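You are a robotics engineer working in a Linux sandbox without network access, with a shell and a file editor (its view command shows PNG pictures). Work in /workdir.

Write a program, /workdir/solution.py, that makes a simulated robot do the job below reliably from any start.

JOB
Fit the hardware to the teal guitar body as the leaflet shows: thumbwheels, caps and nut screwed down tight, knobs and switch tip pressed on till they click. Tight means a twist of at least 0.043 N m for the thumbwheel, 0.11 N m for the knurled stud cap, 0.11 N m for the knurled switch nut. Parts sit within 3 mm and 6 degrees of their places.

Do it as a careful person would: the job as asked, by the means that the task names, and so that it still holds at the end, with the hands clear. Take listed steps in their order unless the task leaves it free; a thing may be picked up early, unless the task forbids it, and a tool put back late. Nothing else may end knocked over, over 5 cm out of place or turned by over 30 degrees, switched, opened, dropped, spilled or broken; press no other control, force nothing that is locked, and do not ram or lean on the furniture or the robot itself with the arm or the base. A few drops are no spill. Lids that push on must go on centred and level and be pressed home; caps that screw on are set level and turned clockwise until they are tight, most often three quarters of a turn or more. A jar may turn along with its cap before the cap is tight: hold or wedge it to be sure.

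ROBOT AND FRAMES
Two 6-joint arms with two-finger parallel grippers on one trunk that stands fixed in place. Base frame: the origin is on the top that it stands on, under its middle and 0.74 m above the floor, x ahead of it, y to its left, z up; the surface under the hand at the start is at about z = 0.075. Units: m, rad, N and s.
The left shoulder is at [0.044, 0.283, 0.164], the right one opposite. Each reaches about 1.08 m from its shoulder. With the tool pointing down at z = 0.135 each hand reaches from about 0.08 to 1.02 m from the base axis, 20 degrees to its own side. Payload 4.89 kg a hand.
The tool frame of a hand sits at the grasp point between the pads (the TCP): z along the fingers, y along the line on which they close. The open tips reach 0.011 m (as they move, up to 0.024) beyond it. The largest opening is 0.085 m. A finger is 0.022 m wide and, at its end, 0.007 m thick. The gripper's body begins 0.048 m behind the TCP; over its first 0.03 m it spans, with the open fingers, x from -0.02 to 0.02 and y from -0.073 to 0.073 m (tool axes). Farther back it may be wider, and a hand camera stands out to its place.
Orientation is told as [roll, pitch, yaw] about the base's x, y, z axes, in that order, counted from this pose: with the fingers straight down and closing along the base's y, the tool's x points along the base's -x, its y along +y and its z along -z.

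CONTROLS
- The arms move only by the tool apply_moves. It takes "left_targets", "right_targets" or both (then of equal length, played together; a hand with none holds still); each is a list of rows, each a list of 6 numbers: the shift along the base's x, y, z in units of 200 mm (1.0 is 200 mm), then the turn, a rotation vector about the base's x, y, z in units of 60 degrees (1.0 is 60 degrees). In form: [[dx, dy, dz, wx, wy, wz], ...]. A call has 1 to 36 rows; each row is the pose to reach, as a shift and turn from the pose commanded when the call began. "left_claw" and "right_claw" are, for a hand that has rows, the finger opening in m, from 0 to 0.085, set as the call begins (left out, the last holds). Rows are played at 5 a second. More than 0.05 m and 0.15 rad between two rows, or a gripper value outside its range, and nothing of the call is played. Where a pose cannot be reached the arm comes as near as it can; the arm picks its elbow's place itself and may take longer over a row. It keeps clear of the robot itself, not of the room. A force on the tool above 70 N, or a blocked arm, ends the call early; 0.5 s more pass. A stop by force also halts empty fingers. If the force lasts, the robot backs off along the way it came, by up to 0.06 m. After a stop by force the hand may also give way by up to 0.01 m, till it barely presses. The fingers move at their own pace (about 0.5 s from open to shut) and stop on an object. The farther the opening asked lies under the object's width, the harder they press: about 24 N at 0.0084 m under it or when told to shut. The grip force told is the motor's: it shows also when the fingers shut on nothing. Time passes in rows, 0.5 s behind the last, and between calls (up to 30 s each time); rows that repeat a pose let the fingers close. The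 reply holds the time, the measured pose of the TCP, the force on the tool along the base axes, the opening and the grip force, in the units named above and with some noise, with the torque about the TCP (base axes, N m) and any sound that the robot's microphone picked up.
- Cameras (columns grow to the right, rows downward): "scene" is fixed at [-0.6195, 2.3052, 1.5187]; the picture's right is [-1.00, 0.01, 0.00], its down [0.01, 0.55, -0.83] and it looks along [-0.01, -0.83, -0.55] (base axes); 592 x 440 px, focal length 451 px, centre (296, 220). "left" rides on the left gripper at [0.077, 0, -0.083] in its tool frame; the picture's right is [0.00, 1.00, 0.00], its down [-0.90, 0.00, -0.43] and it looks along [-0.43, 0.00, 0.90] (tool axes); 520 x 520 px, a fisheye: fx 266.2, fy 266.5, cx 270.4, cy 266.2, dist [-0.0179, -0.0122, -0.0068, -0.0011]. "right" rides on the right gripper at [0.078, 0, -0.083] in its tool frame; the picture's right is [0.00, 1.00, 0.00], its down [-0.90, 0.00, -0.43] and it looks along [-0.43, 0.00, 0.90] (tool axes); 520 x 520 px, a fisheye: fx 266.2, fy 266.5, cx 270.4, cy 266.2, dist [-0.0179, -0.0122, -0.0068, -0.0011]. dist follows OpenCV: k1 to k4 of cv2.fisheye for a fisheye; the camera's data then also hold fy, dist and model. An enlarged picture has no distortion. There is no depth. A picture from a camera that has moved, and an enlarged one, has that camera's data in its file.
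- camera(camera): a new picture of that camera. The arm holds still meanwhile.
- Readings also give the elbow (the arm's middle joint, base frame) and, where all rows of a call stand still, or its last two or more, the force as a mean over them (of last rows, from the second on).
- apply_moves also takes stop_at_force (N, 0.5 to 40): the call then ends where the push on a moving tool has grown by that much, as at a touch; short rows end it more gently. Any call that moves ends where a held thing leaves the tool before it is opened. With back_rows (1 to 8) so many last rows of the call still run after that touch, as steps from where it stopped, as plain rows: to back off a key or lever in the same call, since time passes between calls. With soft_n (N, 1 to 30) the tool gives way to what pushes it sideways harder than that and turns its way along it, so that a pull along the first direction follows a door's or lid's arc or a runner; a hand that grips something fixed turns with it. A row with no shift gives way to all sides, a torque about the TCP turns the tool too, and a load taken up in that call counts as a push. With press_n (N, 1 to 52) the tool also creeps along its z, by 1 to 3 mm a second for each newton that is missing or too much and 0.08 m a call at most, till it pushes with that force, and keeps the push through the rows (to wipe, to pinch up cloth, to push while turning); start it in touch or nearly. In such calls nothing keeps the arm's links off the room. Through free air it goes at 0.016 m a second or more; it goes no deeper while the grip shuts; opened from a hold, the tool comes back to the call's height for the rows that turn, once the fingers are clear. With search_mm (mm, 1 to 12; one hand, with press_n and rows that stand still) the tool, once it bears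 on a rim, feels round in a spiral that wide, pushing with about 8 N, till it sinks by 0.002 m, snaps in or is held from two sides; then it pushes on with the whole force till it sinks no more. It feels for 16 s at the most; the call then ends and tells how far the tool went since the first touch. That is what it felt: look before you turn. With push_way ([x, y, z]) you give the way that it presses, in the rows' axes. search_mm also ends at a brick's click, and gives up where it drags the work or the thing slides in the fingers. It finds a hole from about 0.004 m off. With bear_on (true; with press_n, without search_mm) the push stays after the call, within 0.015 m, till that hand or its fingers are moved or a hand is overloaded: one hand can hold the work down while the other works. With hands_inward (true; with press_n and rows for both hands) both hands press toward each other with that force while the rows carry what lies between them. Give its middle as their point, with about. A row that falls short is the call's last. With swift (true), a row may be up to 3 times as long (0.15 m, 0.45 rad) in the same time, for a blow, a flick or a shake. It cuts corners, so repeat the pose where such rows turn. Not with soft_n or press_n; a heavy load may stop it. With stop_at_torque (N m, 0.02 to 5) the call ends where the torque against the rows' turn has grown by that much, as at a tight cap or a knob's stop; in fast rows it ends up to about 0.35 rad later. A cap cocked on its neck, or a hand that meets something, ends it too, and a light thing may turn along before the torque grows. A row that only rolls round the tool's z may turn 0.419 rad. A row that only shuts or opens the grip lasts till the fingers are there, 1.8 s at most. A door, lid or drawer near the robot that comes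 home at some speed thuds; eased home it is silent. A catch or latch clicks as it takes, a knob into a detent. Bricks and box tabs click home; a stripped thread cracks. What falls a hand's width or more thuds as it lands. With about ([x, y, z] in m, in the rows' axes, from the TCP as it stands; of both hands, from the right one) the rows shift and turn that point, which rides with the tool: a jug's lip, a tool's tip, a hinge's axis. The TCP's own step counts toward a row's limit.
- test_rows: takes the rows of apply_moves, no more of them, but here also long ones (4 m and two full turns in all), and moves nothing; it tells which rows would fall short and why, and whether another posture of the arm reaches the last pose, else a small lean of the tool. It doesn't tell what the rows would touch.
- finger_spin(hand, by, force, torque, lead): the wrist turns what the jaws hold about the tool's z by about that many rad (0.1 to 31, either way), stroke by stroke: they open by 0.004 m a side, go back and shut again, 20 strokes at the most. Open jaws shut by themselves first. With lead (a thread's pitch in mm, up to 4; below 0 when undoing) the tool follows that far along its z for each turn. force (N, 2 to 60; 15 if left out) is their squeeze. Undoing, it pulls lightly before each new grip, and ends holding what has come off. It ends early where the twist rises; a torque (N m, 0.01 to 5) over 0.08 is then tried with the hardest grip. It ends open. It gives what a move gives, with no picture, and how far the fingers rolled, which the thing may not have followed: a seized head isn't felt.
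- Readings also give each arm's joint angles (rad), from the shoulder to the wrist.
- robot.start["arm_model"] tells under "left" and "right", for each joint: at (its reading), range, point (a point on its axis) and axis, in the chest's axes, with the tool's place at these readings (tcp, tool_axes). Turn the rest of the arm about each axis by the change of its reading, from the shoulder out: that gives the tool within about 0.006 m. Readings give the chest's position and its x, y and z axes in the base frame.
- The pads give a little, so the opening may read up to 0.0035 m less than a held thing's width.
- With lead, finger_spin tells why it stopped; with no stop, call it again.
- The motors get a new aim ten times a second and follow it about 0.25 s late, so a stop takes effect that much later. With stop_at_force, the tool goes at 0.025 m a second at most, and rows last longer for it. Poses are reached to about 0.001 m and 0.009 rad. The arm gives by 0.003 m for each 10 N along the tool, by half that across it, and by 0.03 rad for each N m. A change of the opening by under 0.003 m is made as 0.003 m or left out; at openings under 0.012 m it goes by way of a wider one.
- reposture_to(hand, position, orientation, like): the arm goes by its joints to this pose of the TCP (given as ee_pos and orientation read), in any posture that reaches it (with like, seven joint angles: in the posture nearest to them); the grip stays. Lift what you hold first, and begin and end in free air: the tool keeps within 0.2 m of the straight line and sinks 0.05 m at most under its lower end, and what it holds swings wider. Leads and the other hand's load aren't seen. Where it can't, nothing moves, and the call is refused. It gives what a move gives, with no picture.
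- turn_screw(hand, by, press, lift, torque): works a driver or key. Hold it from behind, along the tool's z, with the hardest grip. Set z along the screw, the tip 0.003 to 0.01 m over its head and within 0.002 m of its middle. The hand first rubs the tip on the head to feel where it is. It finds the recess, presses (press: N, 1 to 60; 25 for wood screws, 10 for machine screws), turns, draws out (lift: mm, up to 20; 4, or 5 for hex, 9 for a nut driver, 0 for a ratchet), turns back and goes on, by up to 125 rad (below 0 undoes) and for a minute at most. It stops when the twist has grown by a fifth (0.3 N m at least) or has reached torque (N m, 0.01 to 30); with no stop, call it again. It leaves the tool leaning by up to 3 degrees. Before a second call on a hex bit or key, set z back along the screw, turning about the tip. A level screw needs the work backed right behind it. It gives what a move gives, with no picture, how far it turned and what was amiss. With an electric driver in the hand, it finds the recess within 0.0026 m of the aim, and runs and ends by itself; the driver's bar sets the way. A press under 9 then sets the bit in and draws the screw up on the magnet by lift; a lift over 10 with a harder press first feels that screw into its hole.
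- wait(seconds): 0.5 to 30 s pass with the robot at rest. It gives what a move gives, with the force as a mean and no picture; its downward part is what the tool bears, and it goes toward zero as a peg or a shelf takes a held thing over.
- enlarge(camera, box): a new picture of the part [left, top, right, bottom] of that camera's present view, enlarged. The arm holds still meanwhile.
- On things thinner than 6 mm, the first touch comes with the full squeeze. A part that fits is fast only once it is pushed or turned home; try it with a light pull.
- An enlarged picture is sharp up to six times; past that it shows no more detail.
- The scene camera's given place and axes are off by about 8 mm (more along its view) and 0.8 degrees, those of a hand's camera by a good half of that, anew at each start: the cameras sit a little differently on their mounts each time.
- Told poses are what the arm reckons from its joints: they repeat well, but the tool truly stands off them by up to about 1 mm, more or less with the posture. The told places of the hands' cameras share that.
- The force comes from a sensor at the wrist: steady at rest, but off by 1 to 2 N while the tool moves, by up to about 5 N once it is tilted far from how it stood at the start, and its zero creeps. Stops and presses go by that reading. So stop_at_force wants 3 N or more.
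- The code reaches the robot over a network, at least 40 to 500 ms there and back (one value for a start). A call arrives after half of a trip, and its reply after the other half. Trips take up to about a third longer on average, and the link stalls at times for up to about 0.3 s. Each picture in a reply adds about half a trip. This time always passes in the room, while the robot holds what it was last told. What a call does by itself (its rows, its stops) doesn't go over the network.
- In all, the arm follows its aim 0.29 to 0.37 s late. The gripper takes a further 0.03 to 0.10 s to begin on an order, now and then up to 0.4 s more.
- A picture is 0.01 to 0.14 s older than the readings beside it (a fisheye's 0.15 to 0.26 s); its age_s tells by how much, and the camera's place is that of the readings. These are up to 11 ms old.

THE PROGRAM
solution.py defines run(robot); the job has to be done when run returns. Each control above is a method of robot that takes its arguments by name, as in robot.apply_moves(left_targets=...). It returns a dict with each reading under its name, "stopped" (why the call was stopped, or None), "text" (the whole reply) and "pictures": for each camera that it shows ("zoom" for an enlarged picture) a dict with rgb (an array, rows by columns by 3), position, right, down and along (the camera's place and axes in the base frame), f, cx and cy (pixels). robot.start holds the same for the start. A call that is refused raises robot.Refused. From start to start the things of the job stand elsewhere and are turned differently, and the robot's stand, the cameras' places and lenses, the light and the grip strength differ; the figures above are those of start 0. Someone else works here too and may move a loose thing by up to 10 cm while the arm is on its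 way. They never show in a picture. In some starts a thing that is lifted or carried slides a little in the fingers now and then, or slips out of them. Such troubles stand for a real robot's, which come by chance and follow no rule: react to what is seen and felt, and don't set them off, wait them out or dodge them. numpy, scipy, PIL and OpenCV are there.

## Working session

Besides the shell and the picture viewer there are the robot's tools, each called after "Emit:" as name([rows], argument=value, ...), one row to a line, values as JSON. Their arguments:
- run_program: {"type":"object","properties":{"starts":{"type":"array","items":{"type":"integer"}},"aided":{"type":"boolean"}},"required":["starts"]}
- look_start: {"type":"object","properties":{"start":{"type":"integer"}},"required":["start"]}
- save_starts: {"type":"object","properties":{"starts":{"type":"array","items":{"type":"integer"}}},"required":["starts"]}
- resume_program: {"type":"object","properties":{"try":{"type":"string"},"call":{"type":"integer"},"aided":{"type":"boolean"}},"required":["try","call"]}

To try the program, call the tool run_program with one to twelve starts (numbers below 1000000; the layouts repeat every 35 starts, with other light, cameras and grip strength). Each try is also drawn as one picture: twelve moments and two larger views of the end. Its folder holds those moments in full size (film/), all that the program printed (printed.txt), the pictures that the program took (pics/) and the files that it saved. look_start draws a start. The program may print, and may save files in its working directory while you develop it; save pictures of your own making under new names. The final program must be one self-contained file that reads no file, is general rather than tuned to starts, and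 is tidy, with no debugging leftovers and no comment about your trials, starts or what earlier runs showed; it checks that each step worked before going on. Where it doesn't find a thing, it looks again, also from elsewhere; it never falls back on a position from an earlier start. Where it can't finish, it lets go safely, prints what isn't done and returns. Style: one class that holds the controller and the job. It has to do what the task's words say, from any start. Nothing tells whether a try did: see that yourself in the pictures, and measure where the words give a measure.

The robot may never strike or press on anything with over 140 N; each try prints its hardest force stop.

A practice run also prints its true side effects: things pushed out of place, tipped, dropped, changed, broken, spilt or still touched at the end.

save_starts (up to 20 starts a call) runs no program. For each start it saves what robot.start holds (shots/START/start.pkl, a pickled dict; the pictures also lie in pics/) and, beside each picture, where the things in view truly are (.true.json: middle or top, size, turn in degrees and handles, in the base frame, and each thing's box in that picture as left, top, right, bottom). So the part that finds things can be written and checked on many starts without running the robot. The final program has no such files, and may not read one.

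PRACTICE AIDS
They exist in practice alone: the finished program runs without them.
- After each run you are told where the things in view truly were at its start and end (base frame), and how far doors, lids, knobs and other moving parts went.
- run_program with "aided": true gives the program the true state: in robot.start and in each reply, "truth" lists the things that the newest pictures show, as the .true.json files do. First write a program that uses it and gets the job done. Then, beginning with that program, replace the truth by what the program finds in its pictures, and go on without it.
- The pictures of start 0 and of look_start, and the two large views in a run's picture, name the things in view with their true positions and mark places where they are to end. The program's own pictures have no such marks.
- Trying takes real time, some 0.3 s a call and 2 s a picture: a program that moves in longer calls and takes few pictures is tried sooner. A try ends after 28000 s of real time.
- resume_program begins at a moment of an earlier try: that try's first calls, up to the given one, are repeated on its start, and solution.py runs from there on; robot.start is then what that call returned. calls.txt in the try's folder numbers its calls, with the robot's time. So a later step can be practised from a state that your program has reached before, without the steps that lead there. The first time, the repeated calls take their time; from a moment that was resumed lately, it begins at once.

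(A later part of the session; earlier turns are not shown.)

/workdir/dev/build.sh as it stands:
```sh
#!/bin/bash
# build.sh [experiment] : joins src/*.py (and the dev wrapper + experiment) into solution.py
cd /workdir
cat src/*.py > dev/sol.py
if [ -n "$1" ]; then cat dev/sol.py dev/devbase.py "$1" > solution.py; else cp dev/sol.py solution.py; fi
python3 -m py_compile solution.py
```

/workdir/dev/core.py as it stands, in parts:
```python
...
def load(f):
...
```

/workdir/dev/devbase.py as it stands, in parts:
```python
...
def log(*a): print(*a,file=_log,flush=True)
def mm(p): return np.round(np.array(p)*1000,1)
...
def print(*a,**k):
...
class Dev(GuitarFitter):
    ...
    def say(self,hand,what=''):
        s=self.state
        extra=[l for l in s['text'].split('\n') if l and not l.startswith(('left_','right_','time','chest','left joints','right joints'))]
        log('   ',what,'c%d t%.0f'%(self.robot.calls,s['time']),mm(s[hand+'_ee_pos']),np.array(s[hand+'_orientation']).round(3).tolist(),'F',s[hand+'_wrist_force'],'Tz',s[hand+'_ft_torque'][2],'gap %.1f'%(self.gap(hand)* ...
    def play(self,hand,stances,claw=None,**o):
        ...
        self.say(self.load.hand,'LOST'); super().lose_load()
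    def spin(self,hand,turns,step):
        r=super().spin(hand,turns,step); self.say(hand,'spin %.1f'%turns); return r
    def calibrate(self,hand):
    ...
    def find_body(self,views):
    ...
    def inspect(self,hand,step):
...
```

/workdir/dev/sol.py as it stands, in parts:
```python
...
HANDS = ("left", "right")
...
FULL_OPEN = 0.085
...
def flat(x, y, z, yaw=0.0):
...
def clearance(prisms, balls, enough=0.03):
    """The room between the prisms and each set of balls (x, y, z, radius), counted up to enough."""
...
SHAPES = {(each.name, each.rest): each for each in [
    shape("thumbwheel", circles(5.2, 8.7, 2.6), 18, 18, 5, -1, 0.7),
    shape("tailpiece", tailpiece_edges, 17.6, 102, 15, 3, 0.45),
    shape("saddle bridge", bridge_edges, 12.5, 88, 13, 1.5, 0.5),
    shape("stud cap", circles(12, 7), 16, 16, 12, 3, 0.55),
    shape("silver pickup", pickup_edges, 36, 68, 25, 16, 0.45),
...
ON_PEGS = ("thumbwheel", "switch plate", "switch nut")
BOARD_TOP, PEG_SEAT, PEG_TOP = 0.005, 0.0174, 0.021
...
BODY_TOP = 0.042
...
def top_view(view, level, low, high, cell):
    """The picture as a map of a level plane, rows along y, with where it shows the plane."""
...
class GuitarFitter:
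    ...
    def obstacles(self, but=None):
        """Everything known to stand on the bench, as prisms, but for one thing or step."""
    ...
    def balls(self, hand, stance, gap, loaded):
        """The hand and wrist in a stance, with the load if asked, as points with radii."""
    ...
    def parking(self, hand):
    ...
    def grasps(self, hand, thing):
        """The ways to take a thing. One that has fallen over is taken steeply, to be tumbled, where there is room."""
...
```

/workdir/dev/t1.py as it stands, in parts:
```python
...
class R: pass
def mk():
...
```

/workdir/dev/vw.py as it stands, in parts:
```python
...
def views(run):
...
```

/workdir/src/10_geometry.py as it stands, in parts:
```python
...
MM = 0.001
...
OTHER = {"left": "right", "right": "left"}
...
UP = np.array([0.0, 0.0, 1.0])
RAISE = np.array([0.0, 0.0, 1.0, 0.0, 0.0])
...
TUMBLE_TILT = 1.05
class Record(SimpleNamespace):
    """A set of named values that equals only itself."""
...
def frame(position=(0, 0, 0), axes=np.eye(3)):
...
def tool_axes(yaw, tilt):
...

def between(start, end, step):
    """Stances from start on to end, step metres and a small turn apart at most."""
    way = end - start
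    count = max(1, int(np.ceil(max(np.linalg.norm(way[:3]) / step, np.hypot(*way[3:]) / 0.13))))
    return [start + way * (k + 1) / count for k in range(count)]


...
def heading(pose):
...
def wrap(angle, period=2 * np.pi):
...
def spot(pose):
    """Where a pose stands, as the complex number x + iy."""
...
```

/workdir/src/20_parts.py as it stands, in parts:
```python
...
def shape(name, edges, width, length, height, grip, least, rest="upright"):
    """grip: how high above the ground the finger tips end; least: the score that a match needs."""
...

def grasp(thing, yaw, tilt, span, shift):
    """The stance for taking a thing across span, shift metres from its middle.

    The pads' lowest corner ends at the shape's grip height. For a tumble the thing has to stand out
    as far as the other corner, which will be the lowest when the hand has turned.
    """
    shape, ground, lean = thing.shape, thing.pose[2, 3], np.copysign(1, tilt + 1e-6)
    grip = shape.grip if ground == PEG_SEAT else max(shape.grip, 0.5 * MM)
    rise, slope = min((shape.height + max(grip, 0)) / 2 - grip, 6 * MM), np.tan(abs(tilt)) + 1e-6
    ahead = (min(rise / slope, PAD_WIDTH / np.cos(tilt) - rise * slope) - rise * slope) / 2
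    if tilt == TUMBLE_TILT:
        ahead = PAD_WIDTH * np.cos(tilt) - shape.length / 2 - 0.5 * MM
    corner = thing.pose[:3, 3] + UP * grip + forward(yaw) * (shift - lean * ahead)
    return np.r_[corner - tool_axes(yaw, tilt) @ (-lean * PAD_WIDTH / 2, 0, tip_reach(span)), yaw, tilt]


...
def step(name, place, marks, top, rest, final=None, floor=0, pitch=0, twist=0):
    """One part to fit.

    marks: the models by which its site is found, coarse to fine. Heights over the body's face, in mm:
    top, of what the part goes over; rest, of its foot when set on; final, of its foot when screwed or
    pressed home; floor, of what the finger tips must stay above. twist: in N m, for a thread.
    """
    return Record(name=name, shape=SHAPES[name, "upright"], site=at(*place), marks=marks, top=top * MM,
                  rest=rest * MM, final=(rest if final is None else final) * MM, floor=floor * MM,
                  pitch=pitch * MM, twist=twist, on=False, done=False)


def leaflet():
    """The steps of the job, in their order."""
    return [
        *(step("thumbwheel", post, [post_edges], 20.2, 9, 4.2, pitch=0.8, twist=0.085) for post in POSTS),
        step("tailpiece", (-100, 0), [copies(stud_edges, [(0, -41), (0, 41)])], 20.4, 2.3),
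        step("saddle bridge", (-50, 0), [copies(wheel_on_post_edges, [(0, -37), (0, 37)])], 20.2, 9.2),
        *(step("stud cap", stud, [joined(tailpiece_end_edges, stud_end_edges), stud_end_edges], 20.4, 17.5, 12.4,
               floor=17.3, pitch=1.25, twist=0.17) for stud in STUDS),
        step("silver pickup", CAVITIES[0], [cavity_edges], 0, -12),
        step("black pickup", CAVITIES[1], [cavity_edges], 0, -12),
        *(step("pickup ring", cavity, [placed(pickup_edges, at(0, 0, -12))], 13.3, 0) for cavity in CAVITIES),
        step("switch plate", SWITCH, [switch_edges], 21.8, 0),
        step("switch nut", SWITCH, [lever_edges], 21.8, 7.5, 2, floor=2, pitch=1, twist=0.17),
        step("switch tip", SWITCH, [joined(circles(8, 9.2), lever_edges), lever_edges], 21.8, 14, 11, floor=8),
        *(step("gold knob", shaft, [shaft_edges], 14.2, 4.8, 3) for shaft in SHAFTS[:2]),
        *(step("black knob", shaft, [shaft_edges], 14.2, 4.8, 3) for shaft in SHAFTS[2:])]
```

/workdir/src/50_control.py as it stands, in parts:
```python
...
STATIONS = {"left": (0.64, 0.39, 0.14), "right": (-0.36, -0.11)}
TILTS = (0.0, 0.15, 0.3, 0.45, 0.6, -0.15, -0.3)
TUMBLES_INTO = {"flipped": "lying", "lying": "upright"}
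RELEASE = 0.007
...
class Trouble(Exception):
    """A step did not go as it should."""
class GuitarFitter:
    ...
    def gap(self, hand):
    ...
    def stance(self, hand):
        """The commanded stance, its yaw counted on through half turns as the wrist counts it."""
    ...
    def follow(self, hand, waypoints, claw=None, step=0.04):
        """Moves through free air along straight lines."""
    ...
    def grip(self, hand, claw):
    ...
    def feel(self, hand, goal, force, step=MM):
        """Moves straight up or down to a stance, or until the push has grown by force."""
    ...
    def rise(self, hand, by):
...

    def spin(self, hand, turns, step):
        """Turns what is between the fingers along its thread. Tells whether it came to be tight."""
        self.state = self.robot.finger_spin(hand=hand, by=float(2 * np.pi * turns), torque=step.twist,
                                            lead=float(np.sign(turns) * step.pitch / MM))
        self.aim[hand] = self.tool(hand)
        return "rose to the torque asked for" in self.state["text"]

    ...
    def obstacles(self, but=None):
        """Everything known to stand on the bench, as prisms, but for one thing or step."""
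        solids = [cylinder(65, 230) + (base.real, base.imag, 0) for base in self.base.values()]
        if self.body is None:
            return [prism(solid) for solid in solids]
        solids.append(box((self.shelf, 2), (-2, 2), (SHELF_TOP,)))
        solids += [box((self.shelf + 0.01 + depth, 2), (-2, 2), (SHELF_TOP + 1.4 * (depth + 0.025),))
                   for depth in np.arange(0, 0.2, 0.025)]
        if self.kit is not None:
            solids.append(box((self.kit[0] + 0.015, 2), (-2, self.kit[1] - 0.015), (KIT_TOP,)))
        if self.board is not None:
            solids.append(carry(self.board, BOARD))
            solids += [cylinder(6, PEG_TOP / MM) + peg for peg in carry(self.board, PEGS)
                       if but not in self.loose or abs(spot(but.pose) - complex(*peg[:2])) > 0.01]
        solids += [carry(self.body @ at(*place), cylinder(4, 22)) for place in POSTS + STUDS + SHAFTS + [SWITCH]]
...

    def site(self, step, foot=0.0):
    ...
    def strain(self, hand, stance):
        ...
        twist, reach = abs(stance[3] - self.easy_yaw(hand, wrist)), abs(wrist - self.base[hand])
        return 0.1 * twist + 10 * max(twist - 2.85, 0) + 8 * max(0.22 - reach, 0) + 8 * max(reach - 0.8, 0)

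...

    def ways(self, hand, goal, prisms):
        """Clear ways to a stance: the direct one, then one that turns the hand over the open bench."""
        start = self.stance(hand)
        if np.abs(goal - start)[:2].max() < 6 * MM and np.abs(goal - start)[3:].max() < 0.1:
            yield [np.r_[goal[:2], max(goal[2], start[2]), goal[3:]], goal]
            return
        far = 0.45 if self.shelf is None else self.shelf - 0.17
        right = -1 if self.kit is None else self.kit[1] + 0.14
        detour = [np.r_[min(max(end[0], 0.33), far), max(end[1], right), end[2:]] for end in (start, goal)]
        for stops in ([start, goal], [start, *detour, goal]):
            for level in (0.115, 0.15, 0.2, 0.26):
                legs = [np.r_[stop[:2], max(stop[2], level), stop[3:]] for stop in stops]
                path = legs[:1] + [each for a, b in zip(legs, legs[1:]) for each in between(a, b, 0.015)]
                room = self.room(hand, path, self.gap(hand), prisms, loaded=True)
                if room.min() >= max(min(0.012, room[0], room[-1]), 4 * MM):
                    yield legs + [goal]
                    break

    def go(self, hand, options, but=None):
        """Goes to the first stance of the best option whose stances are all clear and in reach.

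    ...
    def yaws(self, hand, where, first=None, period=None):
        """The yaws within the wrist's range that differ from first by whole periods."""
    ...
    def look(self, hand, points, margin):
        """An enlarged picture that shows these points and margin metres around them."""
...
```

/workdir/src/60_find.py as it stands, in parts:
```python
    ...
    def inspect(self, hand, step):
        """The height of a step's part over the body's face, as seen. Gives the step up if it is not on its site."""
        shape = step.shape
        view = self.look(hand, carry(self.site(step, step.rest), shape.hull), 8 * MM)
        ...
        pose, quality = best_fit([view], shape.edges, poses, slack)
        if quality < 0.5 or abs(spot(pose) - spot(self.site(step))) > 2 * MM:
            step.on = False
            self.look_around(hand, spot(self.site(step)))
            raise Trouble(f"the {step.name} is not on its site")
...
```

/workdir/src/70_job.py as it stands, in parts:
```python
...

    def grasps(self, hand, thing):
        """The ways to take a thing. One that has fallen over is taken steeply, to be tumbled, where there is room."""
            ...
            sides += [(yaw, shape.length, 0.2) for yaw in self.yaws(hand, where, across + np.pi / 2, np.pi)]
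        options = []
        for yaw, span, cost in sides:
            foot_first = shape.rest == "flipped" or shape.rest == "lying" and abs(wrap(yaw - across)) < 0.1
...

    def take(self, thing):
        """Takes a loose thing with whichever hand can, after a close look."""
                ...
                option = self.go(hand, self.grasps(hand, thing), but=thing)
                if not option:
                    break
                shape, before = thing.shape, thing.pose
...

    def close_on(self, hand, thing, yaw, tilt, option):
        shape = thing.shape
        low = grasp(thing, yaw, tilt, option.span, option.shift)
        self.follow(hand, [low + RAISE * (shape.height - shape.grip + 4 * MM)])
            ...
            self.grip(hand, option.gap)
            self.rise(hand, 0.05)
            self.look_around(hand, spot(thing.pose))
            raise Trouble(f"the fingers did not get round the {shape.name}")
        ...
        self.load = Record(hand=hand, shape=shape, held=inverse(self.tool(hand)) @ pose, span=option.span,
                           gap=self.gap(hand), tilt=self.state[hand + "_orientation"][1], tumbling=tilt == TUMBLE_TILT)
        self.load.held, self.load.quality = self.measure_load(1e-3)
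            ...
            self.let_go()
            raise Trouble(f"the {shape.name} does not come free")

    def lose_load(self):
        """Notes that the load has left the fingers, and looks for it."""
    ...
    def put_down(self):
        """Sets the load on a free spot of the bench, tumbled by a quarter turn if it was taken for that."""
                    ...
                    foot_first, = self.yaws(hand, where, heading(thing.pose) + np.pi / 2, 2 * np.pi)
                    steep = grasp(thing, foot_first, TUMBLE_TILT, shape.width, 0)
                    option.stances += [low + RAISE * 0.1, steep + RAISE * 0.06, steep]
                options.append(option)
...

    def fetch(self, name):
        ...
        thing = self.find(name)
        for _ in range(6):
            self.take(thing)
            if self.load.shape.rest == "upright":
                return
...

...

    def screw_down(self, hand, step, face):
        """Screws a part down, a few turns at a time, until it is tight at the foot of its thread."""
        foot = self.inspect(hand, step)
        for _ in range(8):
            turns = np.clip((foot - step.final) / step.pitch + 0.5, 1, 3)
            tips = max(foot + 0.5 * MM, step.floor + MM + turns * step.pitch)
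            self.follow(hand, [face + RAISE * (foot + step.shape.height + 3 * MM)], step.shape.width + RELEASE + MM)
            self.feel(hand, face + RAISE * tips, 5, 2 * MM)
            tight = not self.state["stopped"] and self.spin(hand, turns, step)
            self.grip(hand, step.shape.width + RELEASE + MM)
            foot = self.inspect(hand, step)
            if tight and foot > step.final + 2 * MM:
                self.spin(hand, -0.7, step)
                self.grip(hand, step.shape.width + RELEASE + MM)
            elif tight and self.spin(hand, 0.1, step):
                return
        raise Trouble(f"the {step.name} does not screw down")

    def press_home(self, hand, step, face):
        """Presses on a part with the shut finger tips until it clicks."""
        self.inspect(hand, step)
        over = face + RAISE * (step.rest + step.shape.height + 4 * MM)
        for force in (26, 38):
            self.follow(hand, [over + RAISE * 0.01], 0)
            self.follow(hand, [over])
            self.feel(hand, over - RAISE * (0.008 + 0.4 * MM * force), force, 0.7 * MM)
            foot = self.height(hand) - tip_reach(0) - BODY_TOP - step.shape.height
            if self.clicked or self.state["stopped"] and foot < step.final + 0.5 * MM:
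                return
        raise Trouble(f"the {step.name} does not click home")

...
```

```bash
cd /workdir
python3 - <<'E'
def sub(p,a,b,n=1):
    s=open(p).read(); assert s.count(a)>=1,(p,a); open(p,'w').write(s.replace(a,b) if n==0 else s.replace(a,b,n))
c='src/50_control.py'; j='src/70_job.py'; f='src/60_find.py'; p='src/20_parts.py'; g='src/10_geometry.py'
sub(c,'TILTS = (0.0, 0.15, 0.3, 0.45, 0.6, -0.15, -0.3)','TILTS = (0.0, 0.15, 0.3, 0.45, 0.6, 0.75, 0.9, 1.05, 1.2, -0.15, -0.3, -0.45, -0.6)')
sub(c,'8 * max(0.22 - reach, 0) + 8 * max(reach - 0.8, 0)','25 * max(0.255 - reach, 0) + 8 * max(reach - 0.8, 0)')
s=open(c).read(); a=s.index('    def ways('); b=s.index('    def go(')
s=s[:a]+'''    def ways(self, hand, goal, prisms):
        """Clear ways to a stance: up, across and down; by way of the open bench; and that again on a slant."""
        start = self.stance(hand)
        if np.abs(goal - start)[:2].max() < 6 * MM and np.abs(goal - start)[3:].max() < 0.1:
            yield [np.r_[goal[:2], max(goal[2], start[2]), goal[3:]], goal]
            return
        far = 0.45 if self.shelf is None else self.shelf - 0.17
        right = -1 if self.kit is None else self.kit[1] + 0.14
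        detour = [np.r_[min(max(end[0], 0.33), far), max(end[1], right), end[2:]] for end in (start, goal)]
        for stops in ([start, goal], [start, *detour, goal], detour):
            for level in (0.115, 0.15, 0.2, 0.26):
                legs = [np.r_[stop[:2], max(stop[2], level), stop[3:]] for stop in stops]
                legs = [start, *legs, goal] if stops is detour else legs
                path = legs[:1] + [each for a, b in zip(legs, legs[1:]) for each in between(a, b, 0.015)]
                room = self.room(hand, path, self.gap(hand), prisms, loaded=True)
                if room.min() >= max(min(0.012, room[0], room[-1]), 4 * MM):
                    yield legs + [goal]
                    break

'''+s[b:]
open(c,'w').write(s)
sub(c,'[:50]:','[:80]:')
sub(p,'def grasp(thing, yaw, tilt, span, shift):','def grasp(thing, yaw, tilt, span, shift, tumbling):')
sub(p,'    if tilt == TUMBLE_TILT:\n','    if tumbling:\n')
sub(g,'''def between(start''','''def backed_off(stance, by):
    """A stance drawn back along the tool's axis, and raised a little if that is steeply tilted."""
    return stance + np.r_[by * (0.3 * abs(stance[4]) * UP - tool_axes(*stance[3:])[:, 2]), 0, 0]


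def between(start''')
s=open(j).read(); a=s.index('        options = []\n        for yaw, span, cost in sides:'); b=s.index('    def take(')
s=s[:a]+'''        shifts = (0.0, -0.018, 0.018, -0.034, 0.034) if shape.length > 0.08 else (0.0,)
        options = []
        for yaw, span, cost in sides:
            foot_first = shape.rest == "flipped" or shape.rest == "lying" and abs(wrap(yaw - across)) < 0.1
            ways = [(tilt, span, shift, False) for tilt in TILTS for shift in shifts]
            for tilt, span, shift, tumbling in ways + [(TUMBLE_TILT, span, 0.0, True)] * bool(foot_first):
                low = grasp(thing, yaw, tilt, span, shift, tumbling)
                price = cost + 15 * abs(shift) + (-1 if tumbling else max(0.8 * tilt, -1.3 * tilt))
                options += [Record(stances=[backed_off(low, 0.06), low + RAISE * 0.016, low], gap=span + spare, span=span,
                                   shift=shift, tumbling=tumbling, cost=price + 25 * (0.012 - spare))
                            for spare in (0.012, RELEASE)]
        return options

'''+s[b:]
open(j,'w').write(s)
sub(j,'low = grasp(thing, yaw, tilt, option.span, option.shift)','low = grasp(thing, yaw, tilt, option.span, option.shift, option.tumbling)')
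sub(j,'''            self.rise(hand, 0.05)
''','''            self.follow(hand, [low + RAISE * 0.016, backed_off(low, 0.06)], step=0.012)
''')
sub(j,'tumbling=tilt == TUMBLE_TILT)','tumbling=option.tumbling,\n                           handy=shape.rest == "upright" and abs(tilt) < 0.35 and option.shift == 0)')
sub(j,'''does not come free")
''','''does not come free")
        self.follow(hand, [backed_off(low, 0.06)])
''')
sub(j,'shape.width, 0)\n','shape.width, 0, True)\n')
sub(j,'option.stances += [low + RAISE * 0.1, steep + RAISE * 0.06, steep]','option.stances += [low + RAISE * 0.1, backed_off(steep, 0.06), steep]')
sub(j,'''        for _ in range(6):
            self.take(thing)
            if self.load.shape.rest == "upright":''','''        for attempt in range(6):
            self.take(thing)
            if self.load.handy or attempt > 1 and self.load.shape.rest == "upright":''')
# screwing
sub(c,'''    def spin(self, hand, turns, step):
        """Turns what is between the fingers along its thread. Tells whether it came to be tight."""
        self.state = self.robot.finger_spin(hand=hand, by=float(2 * np.pi * turns), torque=step.twist,
                                            lead=float(np.sign(turns) * step.pitch / MM))''','''    def spin(self, hand, turns, pitch, twist, squeeze=15):
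        """Turns what is between the fingers along its thread. Tells whether the twist was reached."""
        self.state = self.robot.finger_spin(hand=hand, by=float(2 * np.pi * turns), force=squeeze, torque=twist,
                                            lead=float(np.sign(turns) * pitch / MM))''')
s=open(j).read(); a=s.index('    def screw_down('); b=s.index('    def press_home(')
s=s[:a]+'''    def screw_down(self, hand, step, face):
        """Screws a part down, a few turns at a time, until it is tight at the foot of its thread.

        Where the fingers slip before the ample twist that is asked at first, less is asked, but
        always more than the job needs.
        """
        foot, wide, margins = self.inspect(hand, step), step.shape.width + RELEASE + MM, [0.04, 0.025, 0.012]
        for _ in range(10):
            down = foot < step.final + 0.8 * MM
            turns = 0.6 if down else min((foot - step.final) / step.pitch + 0.5, 3)
            tips = max(foot + 0.5 * MM, step.floor + MM + turns * step.pitch)
            self.follow(hand, [face + RAISE * (foot + step.shape.height + 3 * MM)], wide)
            self.feel(hand, face + RAISE * tips, 5, 2 * MM)
            if self.state["stopped"]:
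                break
            twist = step.twist + (margins.pop(0) if down and len(margins) > 1 else margins[0])
            tight = self.spin(hand, turns, step.pitch, twist, 60 if down else 15)
            self.grip(hand, wide)
            foot = self.inspect(hand, step)
            if tight and foot > step.final + 2 * MM:
                self.spin(hand, -0.7, step.pitch, 2 * twist, 60)
                self.grip(hand, wide)
            elif tight and down:
                return
            elif tight:
                foot = step.final
        self.follow(hand, [face + RAISE * 0.045], wide, step=0.012)
        raise Trouble(f"the {step.name} does not screw down")

'''+s[b:]
open(j,'w').write(s)
sub(p,'twist=0.085','twist=0.043'); sub(p,'twist=0.17','twist=0.11',0)
sub(p,'twist: in N m, for a thread.','twist: the least that makes its thread tight, in N m.')
sub(p,'on=False, done=False)','on=False, doubted=False, done=False)')
sub(f,'''        if quality < 0.5 or abs(spot(pose) - spot(self.site(step))) > 2 * MM:
            step.on = False
''','''        missing = quality < 0.5 or abs(spot(pose) - spot(self.site(step))) > 2 * MM
        step.on, step.doubted = not (missing and step.doubted), missing and not step.doubted
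        if missing:
''')
sub(f,'Gives the step up if it is not on its site."""','\n\n        If it is not on its site, the body is measured anew; the second time in a row, it counts as lost.\n        """')
sub(f,'as seen. \n','as seen.\n')
d='dev/devbase.py'
sub(d,'''    def spin(self,hand,turns,step):
        r=super().spin(hand,turns,step); self.say(hand,'spin %.1f'%turns); return r''','''    def spin(self,hand,*a):
        r=super().spin(hand,*a); self.say(hand,'spin %.1f tq %.3f f%d'%(a[0],a[2],a[3])); return r''')
sub(d,"'gap %.1f'%(self.gap(hand)*1000),'|'","'gap %.1f'%(self.gap(hand)*1000),'g%.0f'%s[hand+'_grasp_force'],'|'")
E
dev/build.sh && cd dev && cat > t5.py <<'E'
from t1 import *
allp=pickle.load(open('allp.pkl','rb')); L={}
def teal(s):
    d=pickle.load(open(f'/workdir/shots/{s}/start.pkl','rb'))['pictures']['scene']
    v=Record(image=d['rgb'].astype(np.float32),f=d['f'],centre=np.array([d['cx'],d['cy']]),pose=frame(d['position'],np.column_stack([d['right'],d['down'],d['along']])),clear=np.ones(d['rgb'].shape[:2],bool))
    im,_=top_view(v,.04,(.15,-.3),(.64,.6),.004); m=(im[...,1]>1.4*im[...,0]+5)&(im[...,2]>1.4*im[...,0]+5)
    r,c=np.nonzero(m); return np.array([.15+.004*np.median(c),-.3+.004*np.percentile(r,90)])
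for s in range(20):
    run=f'/workdir/runs/012_start{s}'
    b=None
    if os.path.isdir(run):
        g=mk(); g.find_body(views(run)[6:]); b=g.body[:2,3]
    T=allp[s]; pg=np.array([u['centre'][:2] for u in T if any(k in u['name'] for k in ('thumbwheel','switch plate','switch nut'))])
    print(s,None if b is None else b.round(3).tolist(),teal(s).round(3).tolist(),len(pg),pg.mean(0).round(3).tolist())
E
python3 t5.py
```

```text
0 None [0.478, 0.232] 4 [0.532, -0.297]
1 [0.45, 0.066] [0.418, 0.208] 4 [0.519, -0.278]
2 [0.45, 0.066] [0.366, 0.3] 4 [0.537, -0.261]
3 [0.45, 0.066] [0.338, 0.216] 4 [0.504, -0.302]
4 [0.449, 0.066] [0.59, 0.246] 4 [0.48, -0.278]
5 [0.4, 0.016] [0.426, 0.172] 4 [0.502, -0.308]
6 [0.4, 0.016] [0.482, 0.152] 4 [0.515, -0.327]
7 [0.45, 0.066] [0.422, 0.248] 4 [0.54, -0.265]
8 [0.4, 0.016] [0.39, 0.16] 4 [0.504, -0.335]
9 [0.45, 0.066] [0.386, 0.196] 4 [0.539, -0.308]
10 None [0.382, 0.184] 4 [0.506, -0.347]
11 [0.399, 0.115] [0.35, 0.384] 4 [0.512, -0.19]
12 None [0.458, 0.224] 4 [0.543, -0.26]
13 None [0.394, 0.168] 4 [0.374, -0.3]
14 [0.45, 0.066] [0.398, 0.248] 4 [0.555, -0.256]
15 None [0.434, 0.256] 4 [0.436, -0.221]
16 [0.45, 0.266] [0.414, 0.424] 4 [0.548, -0.054]
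17 None [0.386, 0.272] 4 [0.542, -0.266]
18 None [0.418, 0.236] 4 [0.567, -0.278]
19 None [0.382, 0.0] 4 [0.556, -0.282]
```

```bash
cd /workdir/dev && cat > t5.py <<'E'
from t1 import *
allp=pickle.load(open('allp.pkl','rb'))
B={s:(.45,.066) for s in range(20)}; B.update({5:(.4,.016),6:(.4,.016),8:(.4,.016),10:(.4,.016),13:(.4,.016),11:(.4,.115),15:(.4,.115),16:(.45,.266)})
N={'black pickup':'black pickup','silver pickup':'silver pickup','pickup ring':'pickup ring','saddle bridge':'saddle bridge','tailpiece':'tailpiece','round switch plate':'switch plate','thumbwheel':'thumbwheel','knurled stud cap':'stud cap','knurled switch nut':'switch nut','switch tip':'switch tip','gold control knob':'gold knob','black control knob':'black knob'}
L={}
for s in range(20):
    T=[u for u in allp[s] if u['name'] in N]; pg=[u for u in T if N[u['name']] in ON_PEGS]
    L[s]=(B[s],[*np.mean([u['centre'][:2] for u in pg],0).round(4).tolist(),pg[0]['yaw']],[(N[u['name']],*u['centre'][:2],u['yaw']) for u in T])
open('layouts.py','w').write('\nLAY=%r\n'%L)
E
python3 t5.py; cat > dry.py <<'E'

def setup(g,s):
    (bx,by),(px,py,pw),P=LAY[s]
    g.body=flat(bx,by,BODY_TOP,-np.pi/2); g.shelf=bx+.176; g.kit=np.array([bx-.16,by-.45]); g.board=flat(px,py,0,np.radians(pw))
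    g.loose=[Record(shape=SHAPES[n,'lying' if n=='switch tip' else 'upright'],pose=flat(x,y,PEG_SEAT if n in ON_PEGS else 0,np.radians(w)),score=1) for n,x,y,w in P]
def run(robot):
    g=Dev(robot)
    for hand in reversed(HANDS):
        back=g.stance(hand); back[0]=min(back[0],.42); g.follow(hand,[back,g.parking(hand)],FULL_OPEN)
    setup(g,0)
    for hand in HANDS: g.follow(hand,[g.parking(hand)],.03)
    g.follow=lambda *a,**k:None
    for s in LAY:
        setup(g,s)
        for t in g.loose:
            w=spot(t.pose); r=min(abs(w-b) for b in g.base.values())
            if not (r<.235 or w.real>g.shelf-.06 or w.imag<g.kit[1]+.06 and w.real>g.kit[0]-.05): continue
            log('L%d'%s,t.shape.name,mm([w.real,w.imag]),'r%.0f'%(r*1000))
            near="left" if t.pose[1,3]>g.body[1,3]/2 else "right"
            g.working=None; o=g.go(near,g.grasps(near,t),but=t)
            if o: log('   shift %.0f span %.0f tumb %d'%(o.shift*1000,o.span*1000,o.tumbling))
E
cat layouts.py dry.py > e_dry.py; cd ..; dev/build.sh dev/e_dry.py
```

```text
(no output)
```

Emit:
run_program(starts=[7])

```text
start 7: the program ran to its end; ended at 166 s after 211 calls; force stops 0; side effects: none; picture: runs/016_start7/film.png
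truly, at the start (base frame, m): black pickup middle [0.383, 0.471, 0.013], turned -167.0 degrees; pickup ring middle [0.363, 0.328, 0.004], turned 3.0 degrees; silver pickup middle [0.563, 0.339, 0.013], turned -89.0 degrees; pickup ring middle [0.466, 0.334, 0.004], turned 2.0 degrees; saddle bridge middle [0.526, 0.453, 0.007], turned 53.0 degrees; tailpiece middle [0.169, 0.39, 0.008], turned -173.0 degrees; round switch plate middle [0.51, -0.235, 0.018], turned -90.0 degrees; thumbwheel middle [0.57, -0.235, 0.02], turned -90.0 degrees; knurled stud cap middle [0.196, -0.017, 0.006], turned 148.0 degrees; thumbwheel middle [0.57, -0.295, 0.02], turned -90.0 degrees; knurled stud cap middle [0.344, -0.21, 0.006], turned -74.0 degrees; knurled switch nut middle [0.51, -0.295, 0.02], turned -90.0 degrees; switch tip middle [0.431, -0.216, 0.005], turned -99.0 degrees; gold control knob middle [0.319, -0.331, 0.008], turned -128.0 degrees; gold control knob middle [0.383, -0.362, 0.008], turned -22.0 degrees; black control knob middle [0.243, -0.078, 0.008], turned -154.0 degrees
truly, at the end (base frame, m): black pickup middle [0.383, 0.471, 0.013], turned -167.0 degrees; pickup ring middle [0.363, 0.328, 0.004], turned 3.0 degrees; silver pickup middle [0.563, 0.339, 0.013], turned -89.0 degrees; pickup ring middle [0.466, 0.334, 0.004], turned 2.0 degrees; saddle bridge middle [0.526, 0.453, 0.007], turned 53.0 degrees; tailpiece middle [0.169, 0.39, 0.008], turned -173.0 degrees; round switch plate middle [0.51, -0.235, 0.018], turned -90.0 degrees; thumbwheel middle [0.57, -0.235, 0.02], turned -90.0 degrees; knurled stud cap middle [0.196, -0.017, 0.006], turned 148.0 degrees; thumbwheel middle [0.57, -0.295, 0.02], turned -90.0 degrees; knurled stud cap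 middle [0.344, -0.21, 0.006], turned -74.0 degrees; knurled switch nut middle [0.51, -0.295, 0.02], turned -90.0 degrees; switch tip middle [0.431, -0.216, 0.005], turned -99.0 degrees; gold control knob middle [0.319, -0.331, 0.008], turned -128.0 degrees; gold control knob middle [0.383, -0.362, 0.008], turned -22.0 degrees; black control knob middle [0.243, -0.078, 0.008], turned -154.0 degrees
```

```bash
cd /workdir; python3 - <<'E'
import re
t=open('runs/016_start7/log.txt').read()
for b in re.split(r'\n(?=L\d)',t):
    L=b.split('\n')
    if len(L)<2: continue
    go=re.sub(r'\[[^\]]*\] ','',L[1].split('["')[0].split("['")[0],1).replace('  go ','')
    if ' t0.00' in go or ' t0.15' in go or ' t0.30' in go:
        if 'tests 1 ' in go: continue
    print(re.sub(r'\s+',' ',L[0]+' | '+go+(L[2] if len(L)>2 else '')).replace(' tumb 0',''))
E
```

```text
L0 black pickup [215. 440.] r156 | left y-0.38 t0.45 gap 48 room 25.3 tests 1 cpu 0.2 shift 0 span 36
L0 silver pickup [589. 342.] r535 | left y-2.46 t0.60 gap 48 room 5.4 tests 1 cpu 0.4 shift 0 span 36
L1 saddle bridge [243. 358.] r193 | left y1.13 t0.90 gap 24 room 30.0 tests 10 cpu 0.8 shift 0 span 12
L1 switch tip [ 403. -367.] r347 | right y2.20 t1.05 gap 22 room 15.2 tests 1 cpu 0.2 shift 0 span 10 tumb 1
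L2 gold knob [ 260. -409.] r200 | right y1.53 t0.90 gap 37 room 4.8 tests 4 cpu 1.2 shift 0 span 25
L2 gold knob [ 598. -363.] r541 | right NONE tests 0 cpu 2.1 
L3 silver pickup [591. 331.] r538 | left y-0.14 t-0.15 gap 80 room 17.0 tests 1 cpu 0.4 shift 0 span 68
L3 saddle bridge [200. 467.] r148 | left y0.94 t0.75 gap 24 room 30.0 tests 7 cpu 0.5 shift 0 span 12
L4 pickup ring [280. 395.] r221 | left y-1.36 t0.45 gap 58 room 26.6 tests 1 cpu 1.0 shift 0 span 46
L4 tailpiece [181. 334.] r148 | left y-1.92 t0.90 gap 30 room 30.0 tests 4 cpu 0.5 shift 0 span 18
L4 black knob [ 591. -343.] r537 | right y2.41 t1.05 gap 37 room 7.8 tests 1 cpu 2.1 shift 0 span 25
L5 stud cap [ 528. -402.] r468 | right y-0.88 t-0.45 gap 28 room 8.0 tests 1 cpu 1.8 shift 0 span 16
L5 stud cap [ 294. -392.] r236 | right y-2.05 t-0.15 gap 28 room 16.3 tests 1 cpu 1.3 shift 0 span 16
L6 thumbwheel [ 545. -356.] r489 | right y-0.14 t-0.15 gap 30 room 13.6 tests 1 cpu 2.3 shift 0 span 18
L7 tailpiece [169. 390.] r113 | left y-1.45 t1.05 gap 30 room 30.0 tests 28 cpu 1.1 shift -18 span 18
L7 gold knob [ 383. -362.] r328 | right y-1.50 t-0.15 gap 37 room 11.2 tests 1 cpu 2.0 shift 0 span 25
L8 stud cap [ 255. -415.] r195 | right y1.47 t0.75 gap 28 room 12.4 tests 1 cpu 1.1 shift 0 span 16
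L8 stud cap [ 445. -425.] r385 | right y-1.62 t-0.30 gap 28 room 8.7 tests 1 cpu 2.1 shift 0 span 16
L8 tailpiece [102. 284.] r142 | left y-2.02 t0.60 gap 30 room 28.7 tests 1 cpu 0.4 shift 0 span 18
L9 pickup ring [229. 321.] r196 | left y0.54 t0.60 gap 58 room 30.0 tests 4 cpu 0.5 shift 0 span 46
L9 thumbwheel [ 573. -334.] r520 | right y-0.72 t-0.15 gap 30 room 6.9 tests 1 cpu 2.2 shift 0 span 18
L9 gold knob [ 172. -311.] r156 | right y0.38 t0.45 gap 37 room 19.6 tests 1 cpu 0.9 shift 0 span 25
L10 saddle bridge [160. 330.] r135 | left y-1.80 t0.75 gap 24 room 25.0 tests 1 cpu 0.4 shift 0 span 12
L10 thumbwheel [ 535. -377.] r477 | right y-0.51 t-0.15 gap 30 room 6.8 tests 1 cpu 2.4 shift 0 span 18
L10 switch tip [ 194. -256.] r212 | right y1.50 t1.05 gap 22 room 14.2 tests 1 cpu 0.1 shift 0 span 10 tumb 1
L11 saddle bridge [207. 409.] r147 | left y-0.12 t0.45 gap 24 room 22.4 tests 1 cpu 0.5 shift 0 span 12
L11 stud cap [ 141. -268.] r172 | right y0.51 t0.45 gap 28 room 30.0 tests 4 cpu 1.0 shift 0 span 16
L12 pickup ring [269. 459.] r213 | left y-1.03 t0.45 gap 58 room 19.2 tests 1 cpu 0.7 shift 0 span 46
L13 tailpiece [213. 367.] r162 | left y-1.24 t0.60 gap 30 room 30.0 tests 1 cpu 0.5 shift 0 span 18
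L13 gold knob [ 177. -338.] r143 | right y0.67 t0.45 gap 37 room 17.6 tests 1 cpu 0.7 shift 0 span 25
L13 black knob [ 171. -262.] r193 | right y0.51 t0.30 gap 37 room 29.6 tests 4 cpu 1.2 shift 0 span 25
L14 saddle bridge [218. 330.] r182 | left y-1.52 t0.45 gap 24 room 14.1 tests 1 cpu 0.6 shift 0 span 12
L14 stud cap [ 590. -357.] r534 | right NONE tests 0 cpu 2.3 
L14 black knob [ 221. -364.] r170 | right y0.70 t0.45 gap 37 room 10.8 tests 1 cpu 0.9 shift 0 span 25
L15 saddle bridge [132. 270.] r166 | left y0.19 t1.05 gap 24 room 8.4 tests 31 cpu 1.3 shift 0 span 12
L15 tailpiece [184. 516.] r157 | left y1.40 t0.75 gap 30 room 30.0 tests 7 cpu 0.5 shift 0 span 18
L16 pickup ring [183. 491.] r142 | left y-0.07 t0.60 gap 58 room 28.6 tests 1 cpu 0.4 shift 0 span 46
L16 saddle bridge [202. 357.] r155 | left y0.37 t0.75 gap 24 room 17.9 tests 7 cpu 0.5 shift 0 span 12
L16 gold knob [ 583. -155.] r586 | right y2.13 t0.75 gap 37 room 5.3 tests 1 cpu 1.9 shift 0 span 25
L16 black knob [ 467. -170.] r478 | right y-1.30 t-0.30 gap 37 room 10.7 tests 1 cpu 1.9 shift 0 span 25
L17 tailpiece [208. 472.] r157 | left y1.24 t0.75 gap 30 room 30.0 tests 4 cpu 0.3 shift 0 span 18
L17 gold knob [ 200. -337.] r163 | right y0.21 t0.45 gap 37 room 16.2 tests 4 cpu 0.8 shift 0 span 25
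L18 black pickup [592. 408.] r532 | left y0.30 t-0.15 gap 80 room 5.4 tests 1 cpu 0.3 shift 0 span 68
L18 gold knob [ 398. -359.] r343 | right y-1.48 t-0.15 gap 37 room 13.5 tests 1 cpu 1.6 shift 0 span 25
L19 pickup ring [205. 408.] r145 | left y0.49 t0.75 gap 58 room 30.0 tests 4 cpu 0.4 shift 0 span 46<stdin>:6: DeprecationWarning: 'count' is passed as positional argument
```

```bash
cd /workdir/dev && cat > t6.py <<'E'
from t1 import *
from layouts import LAY
exec(open('dry.py').read().split('def run')[0])
allp=pickle.load(open('allp.pkl','rb')); seen=set()
for s in (9,1,3,4,14,2):
  for u in allp[s]:
    k=(u['name'],tuple(u['centre']))
    if u['centre'][1]<-.39 and 'knob' not in u['name'] and k not in seen or 'leaflet' in u['name'] and k not in seen: seen.add(k); print(s,u['name'],u['centre'],u['size'],u['yaw'])
g=mk()
for s,w in ((2,.598-.363j),(14,.590-.357j)):
    setup(g,s); t=min(g.loose,key=lambda t:abs(spot(t.pose)-w))
    if 'knob' in t.shape.name: g.loose=[u for u in g.loose if 'knob' in u.shape.name]
    P=g.obstacles(t); R=[]
    for yaw in np.arange(-3.1,3.1,.08):
        if not (1.6<yaw<3.1 or -1.6<yaw<0): continue
        for tilt in (.45,.6,.75,.9,1.05,1.2,-.3,-.45,-.6):
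            if (tilt>0)!=(yaw>0): continue
            for sh in (0,.002,.004):
                low=grasp(t,yaw,tilt,t.shape.width,sh*-np.sign(tilt),False)
                R.append((g.room('right',[low],t.shape.width+.007,P)[0]*1000,yaw,tilt,sh))
    R.sort(reverse=True); print(s,np.array([r for r in R if r[3]==0][:5]),np.array(R[:5]))
    _,yaw,tilt,sh=[r for r in R if r[3]==0][0]; b=g.balls('right',grasp(t,yaw,tilt,t.shape.width,0,False),t.shape.width+.007,False)
    print([(i,round(float(clearance([p],b[None])[0])*1000,1)) for i,p in enumerate(P) if clearance([p],b[None])[0]<.012])
E
python3 t6.py
```

```text
9 guard rail [0.589, -0.46, 0.074] [0.008, 0.105, 0.14] 0.0
9 guard rail [0.541, -0.46, 0.074] [0.008, 0.105, 0.14] 0.0
9 power valve [0.395, -0.439, 0.058] [0.033, 0.033, 0.1] -130.0
9 rectifier valve [0.455, -0.439, 0.051] [0.033, 0.033, 0.086] -65.0
9 guitar body leaflet [0.736, 0.03, 0.208] [0.42, 0.193, 0.265] -90.0
2 [[1.35 2.26 1.05 0.  ]
 [0.86 2.34 1.05 0.  ]
 [0.   2.82 0.45 0.  ]
 [0.   2.74 0.45 0.  ]
 [0.   2.66 0.45 0.  ]] [[3.89 2.26 1.05 0.  ]
 [3.28 2.34 1.05 0.  ]
 [2.62 2.26 1.05 0.  ]
 [2.07 2.34 1.05 0.  ]
 [1.35 2.26 1.05 0.  ]]
[(2, 1.4), (3, 11.4), (11, 10.5)]
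14 [[3.85 2.18 1.05 0.  ]
 [3.82 2.34 1.05 0.  ]
 [3.82 2.26 1.05 0.  ]
 [3.64 2.18 0.9  0.  ]
 [0.77 2.1  1.05 0.  ]] [[5.29 2.18 0.9  0.  ]
 [4.39 2.18 0.9  0.  ]
 [3.85 2.18 1.05 0.  ]
 [3.82 2.18 1.05 0.  ]
 [3.82 2.18 1.05 0.  ]]
[(2, 7.1), (15, 11.5), (16, 6.0), (35, 3.9), (36, 9.0)]
```

```bash
cd /workdir && python3 - <<'E'
def sub(p,a,b,n=1):
    s=open(p).read(); assert s.count(a)>=1,(p,a); open(p,'w').write(s.replace(a,b) if n==0 else s.replace(a,b,n))
c='src/50_control.py'; j='src/70_job.py'; f='src/60_find.py'; p='src/20_parts.py'; g='src/10_geometry.py'
sub(c,'(-2, self.kit[1] - 0.015)','(-2, self.kit[1] - 0.018)')
s=open(j).read(); a=s.index('    def grasps('); b=s.index('                if not option:\n                    break')
s=s[:a]+'''    def grasps(self, hand, thing, cramped):
        """The ways to take a thing; for one in a cramped place, many more of them.

        One that has fallen over is taken steeply, to be tumbled, where there is room for that.
        """
        shape, where = thing.shape, spot(thing.pose)
        across = heading(thing.pose) + np.pi / 2
        period = np.pi if not shape.round else np.pi / 36 if cramped else np.pi / 10
        sides = [(yaw, shape.width, 0.0) for yaw in self.yaws(hand, where, across, period)]
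        if shape.length < 0.075 and not shape.round and (cramped or shape.rest == "upright"):
            sides += [(yaw, shape.length, 0.2) for yaw in self.yaws(hand, where, across + np.pi / 2, np.pi)]
        shifts = (0, -18, 18, -34, 34) if shape.length > 0.08 else (0, -3.5, 3.5) if cramped else (0,)
        options = []
        for yaw, span, cost in sides:
            foot_first = shape.rest == "flipped" or shape.rest == "lying" and abs(wrap(yaw - across)) < 0.1
            ways = [(tilt, shift * MM, False) for tilt in TILTS for shift in shifts]
            for tilt, shift, tumbling in ways + [(TUMBLE_TILT, 0.0, True)] * bool(foot_first):
                low = grasp(thing, yaw, tilt, span, shift, tumbling)
                price = cost + 15 * abs(shift) + (-1 if tumbling else max(0.8 * tilt, -1.3 * tilt))
                options += [Record(stances=[backed_off(low, 0.06), low + RAISE * 0.016, low], gap=span + spare, span=span,
                                   shift=shift, tumbling=tumbling, cost=price + 25 * (0.012 - spare))
                            for spare in (RELEASE, 0.012)[:2 - cramped]]
        return options

    def take(self, thing):
        """Takes a loose thing with whichever hand can, after a close look."""
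        near = "left" if thing.pose[1, 3] > self.body[1, 3] / 2 else "right"
        for hand, cramped in ((near, False), (near, True), (OTHER[near], False)):
            for _ in range(3):
                option = self.go(hand, self.grasps(hand, thing, cramped), but=thing)
'''+s[b:]
open(j,'w').write(s)
E
cat > dev/e_late.py <<'E'

_gr=Dev.get_ready
def _g(self):
    for s in self.steps[:6]: s.done=True
    _gr(self)
Dev.get_ready=_g
TRIES=4
_co=Dev.carry_out
def _c(self,step):
    try: _co(self,step)
    except (Trouble,LookupError) as e:
        print('SKIP',e)
        if self.load:
            try: self.put_down()
            except Trouble: pass
Dev.carry_out=_c
E
dev/build.sh dev/e_late.py
```

```text
(no output)
```

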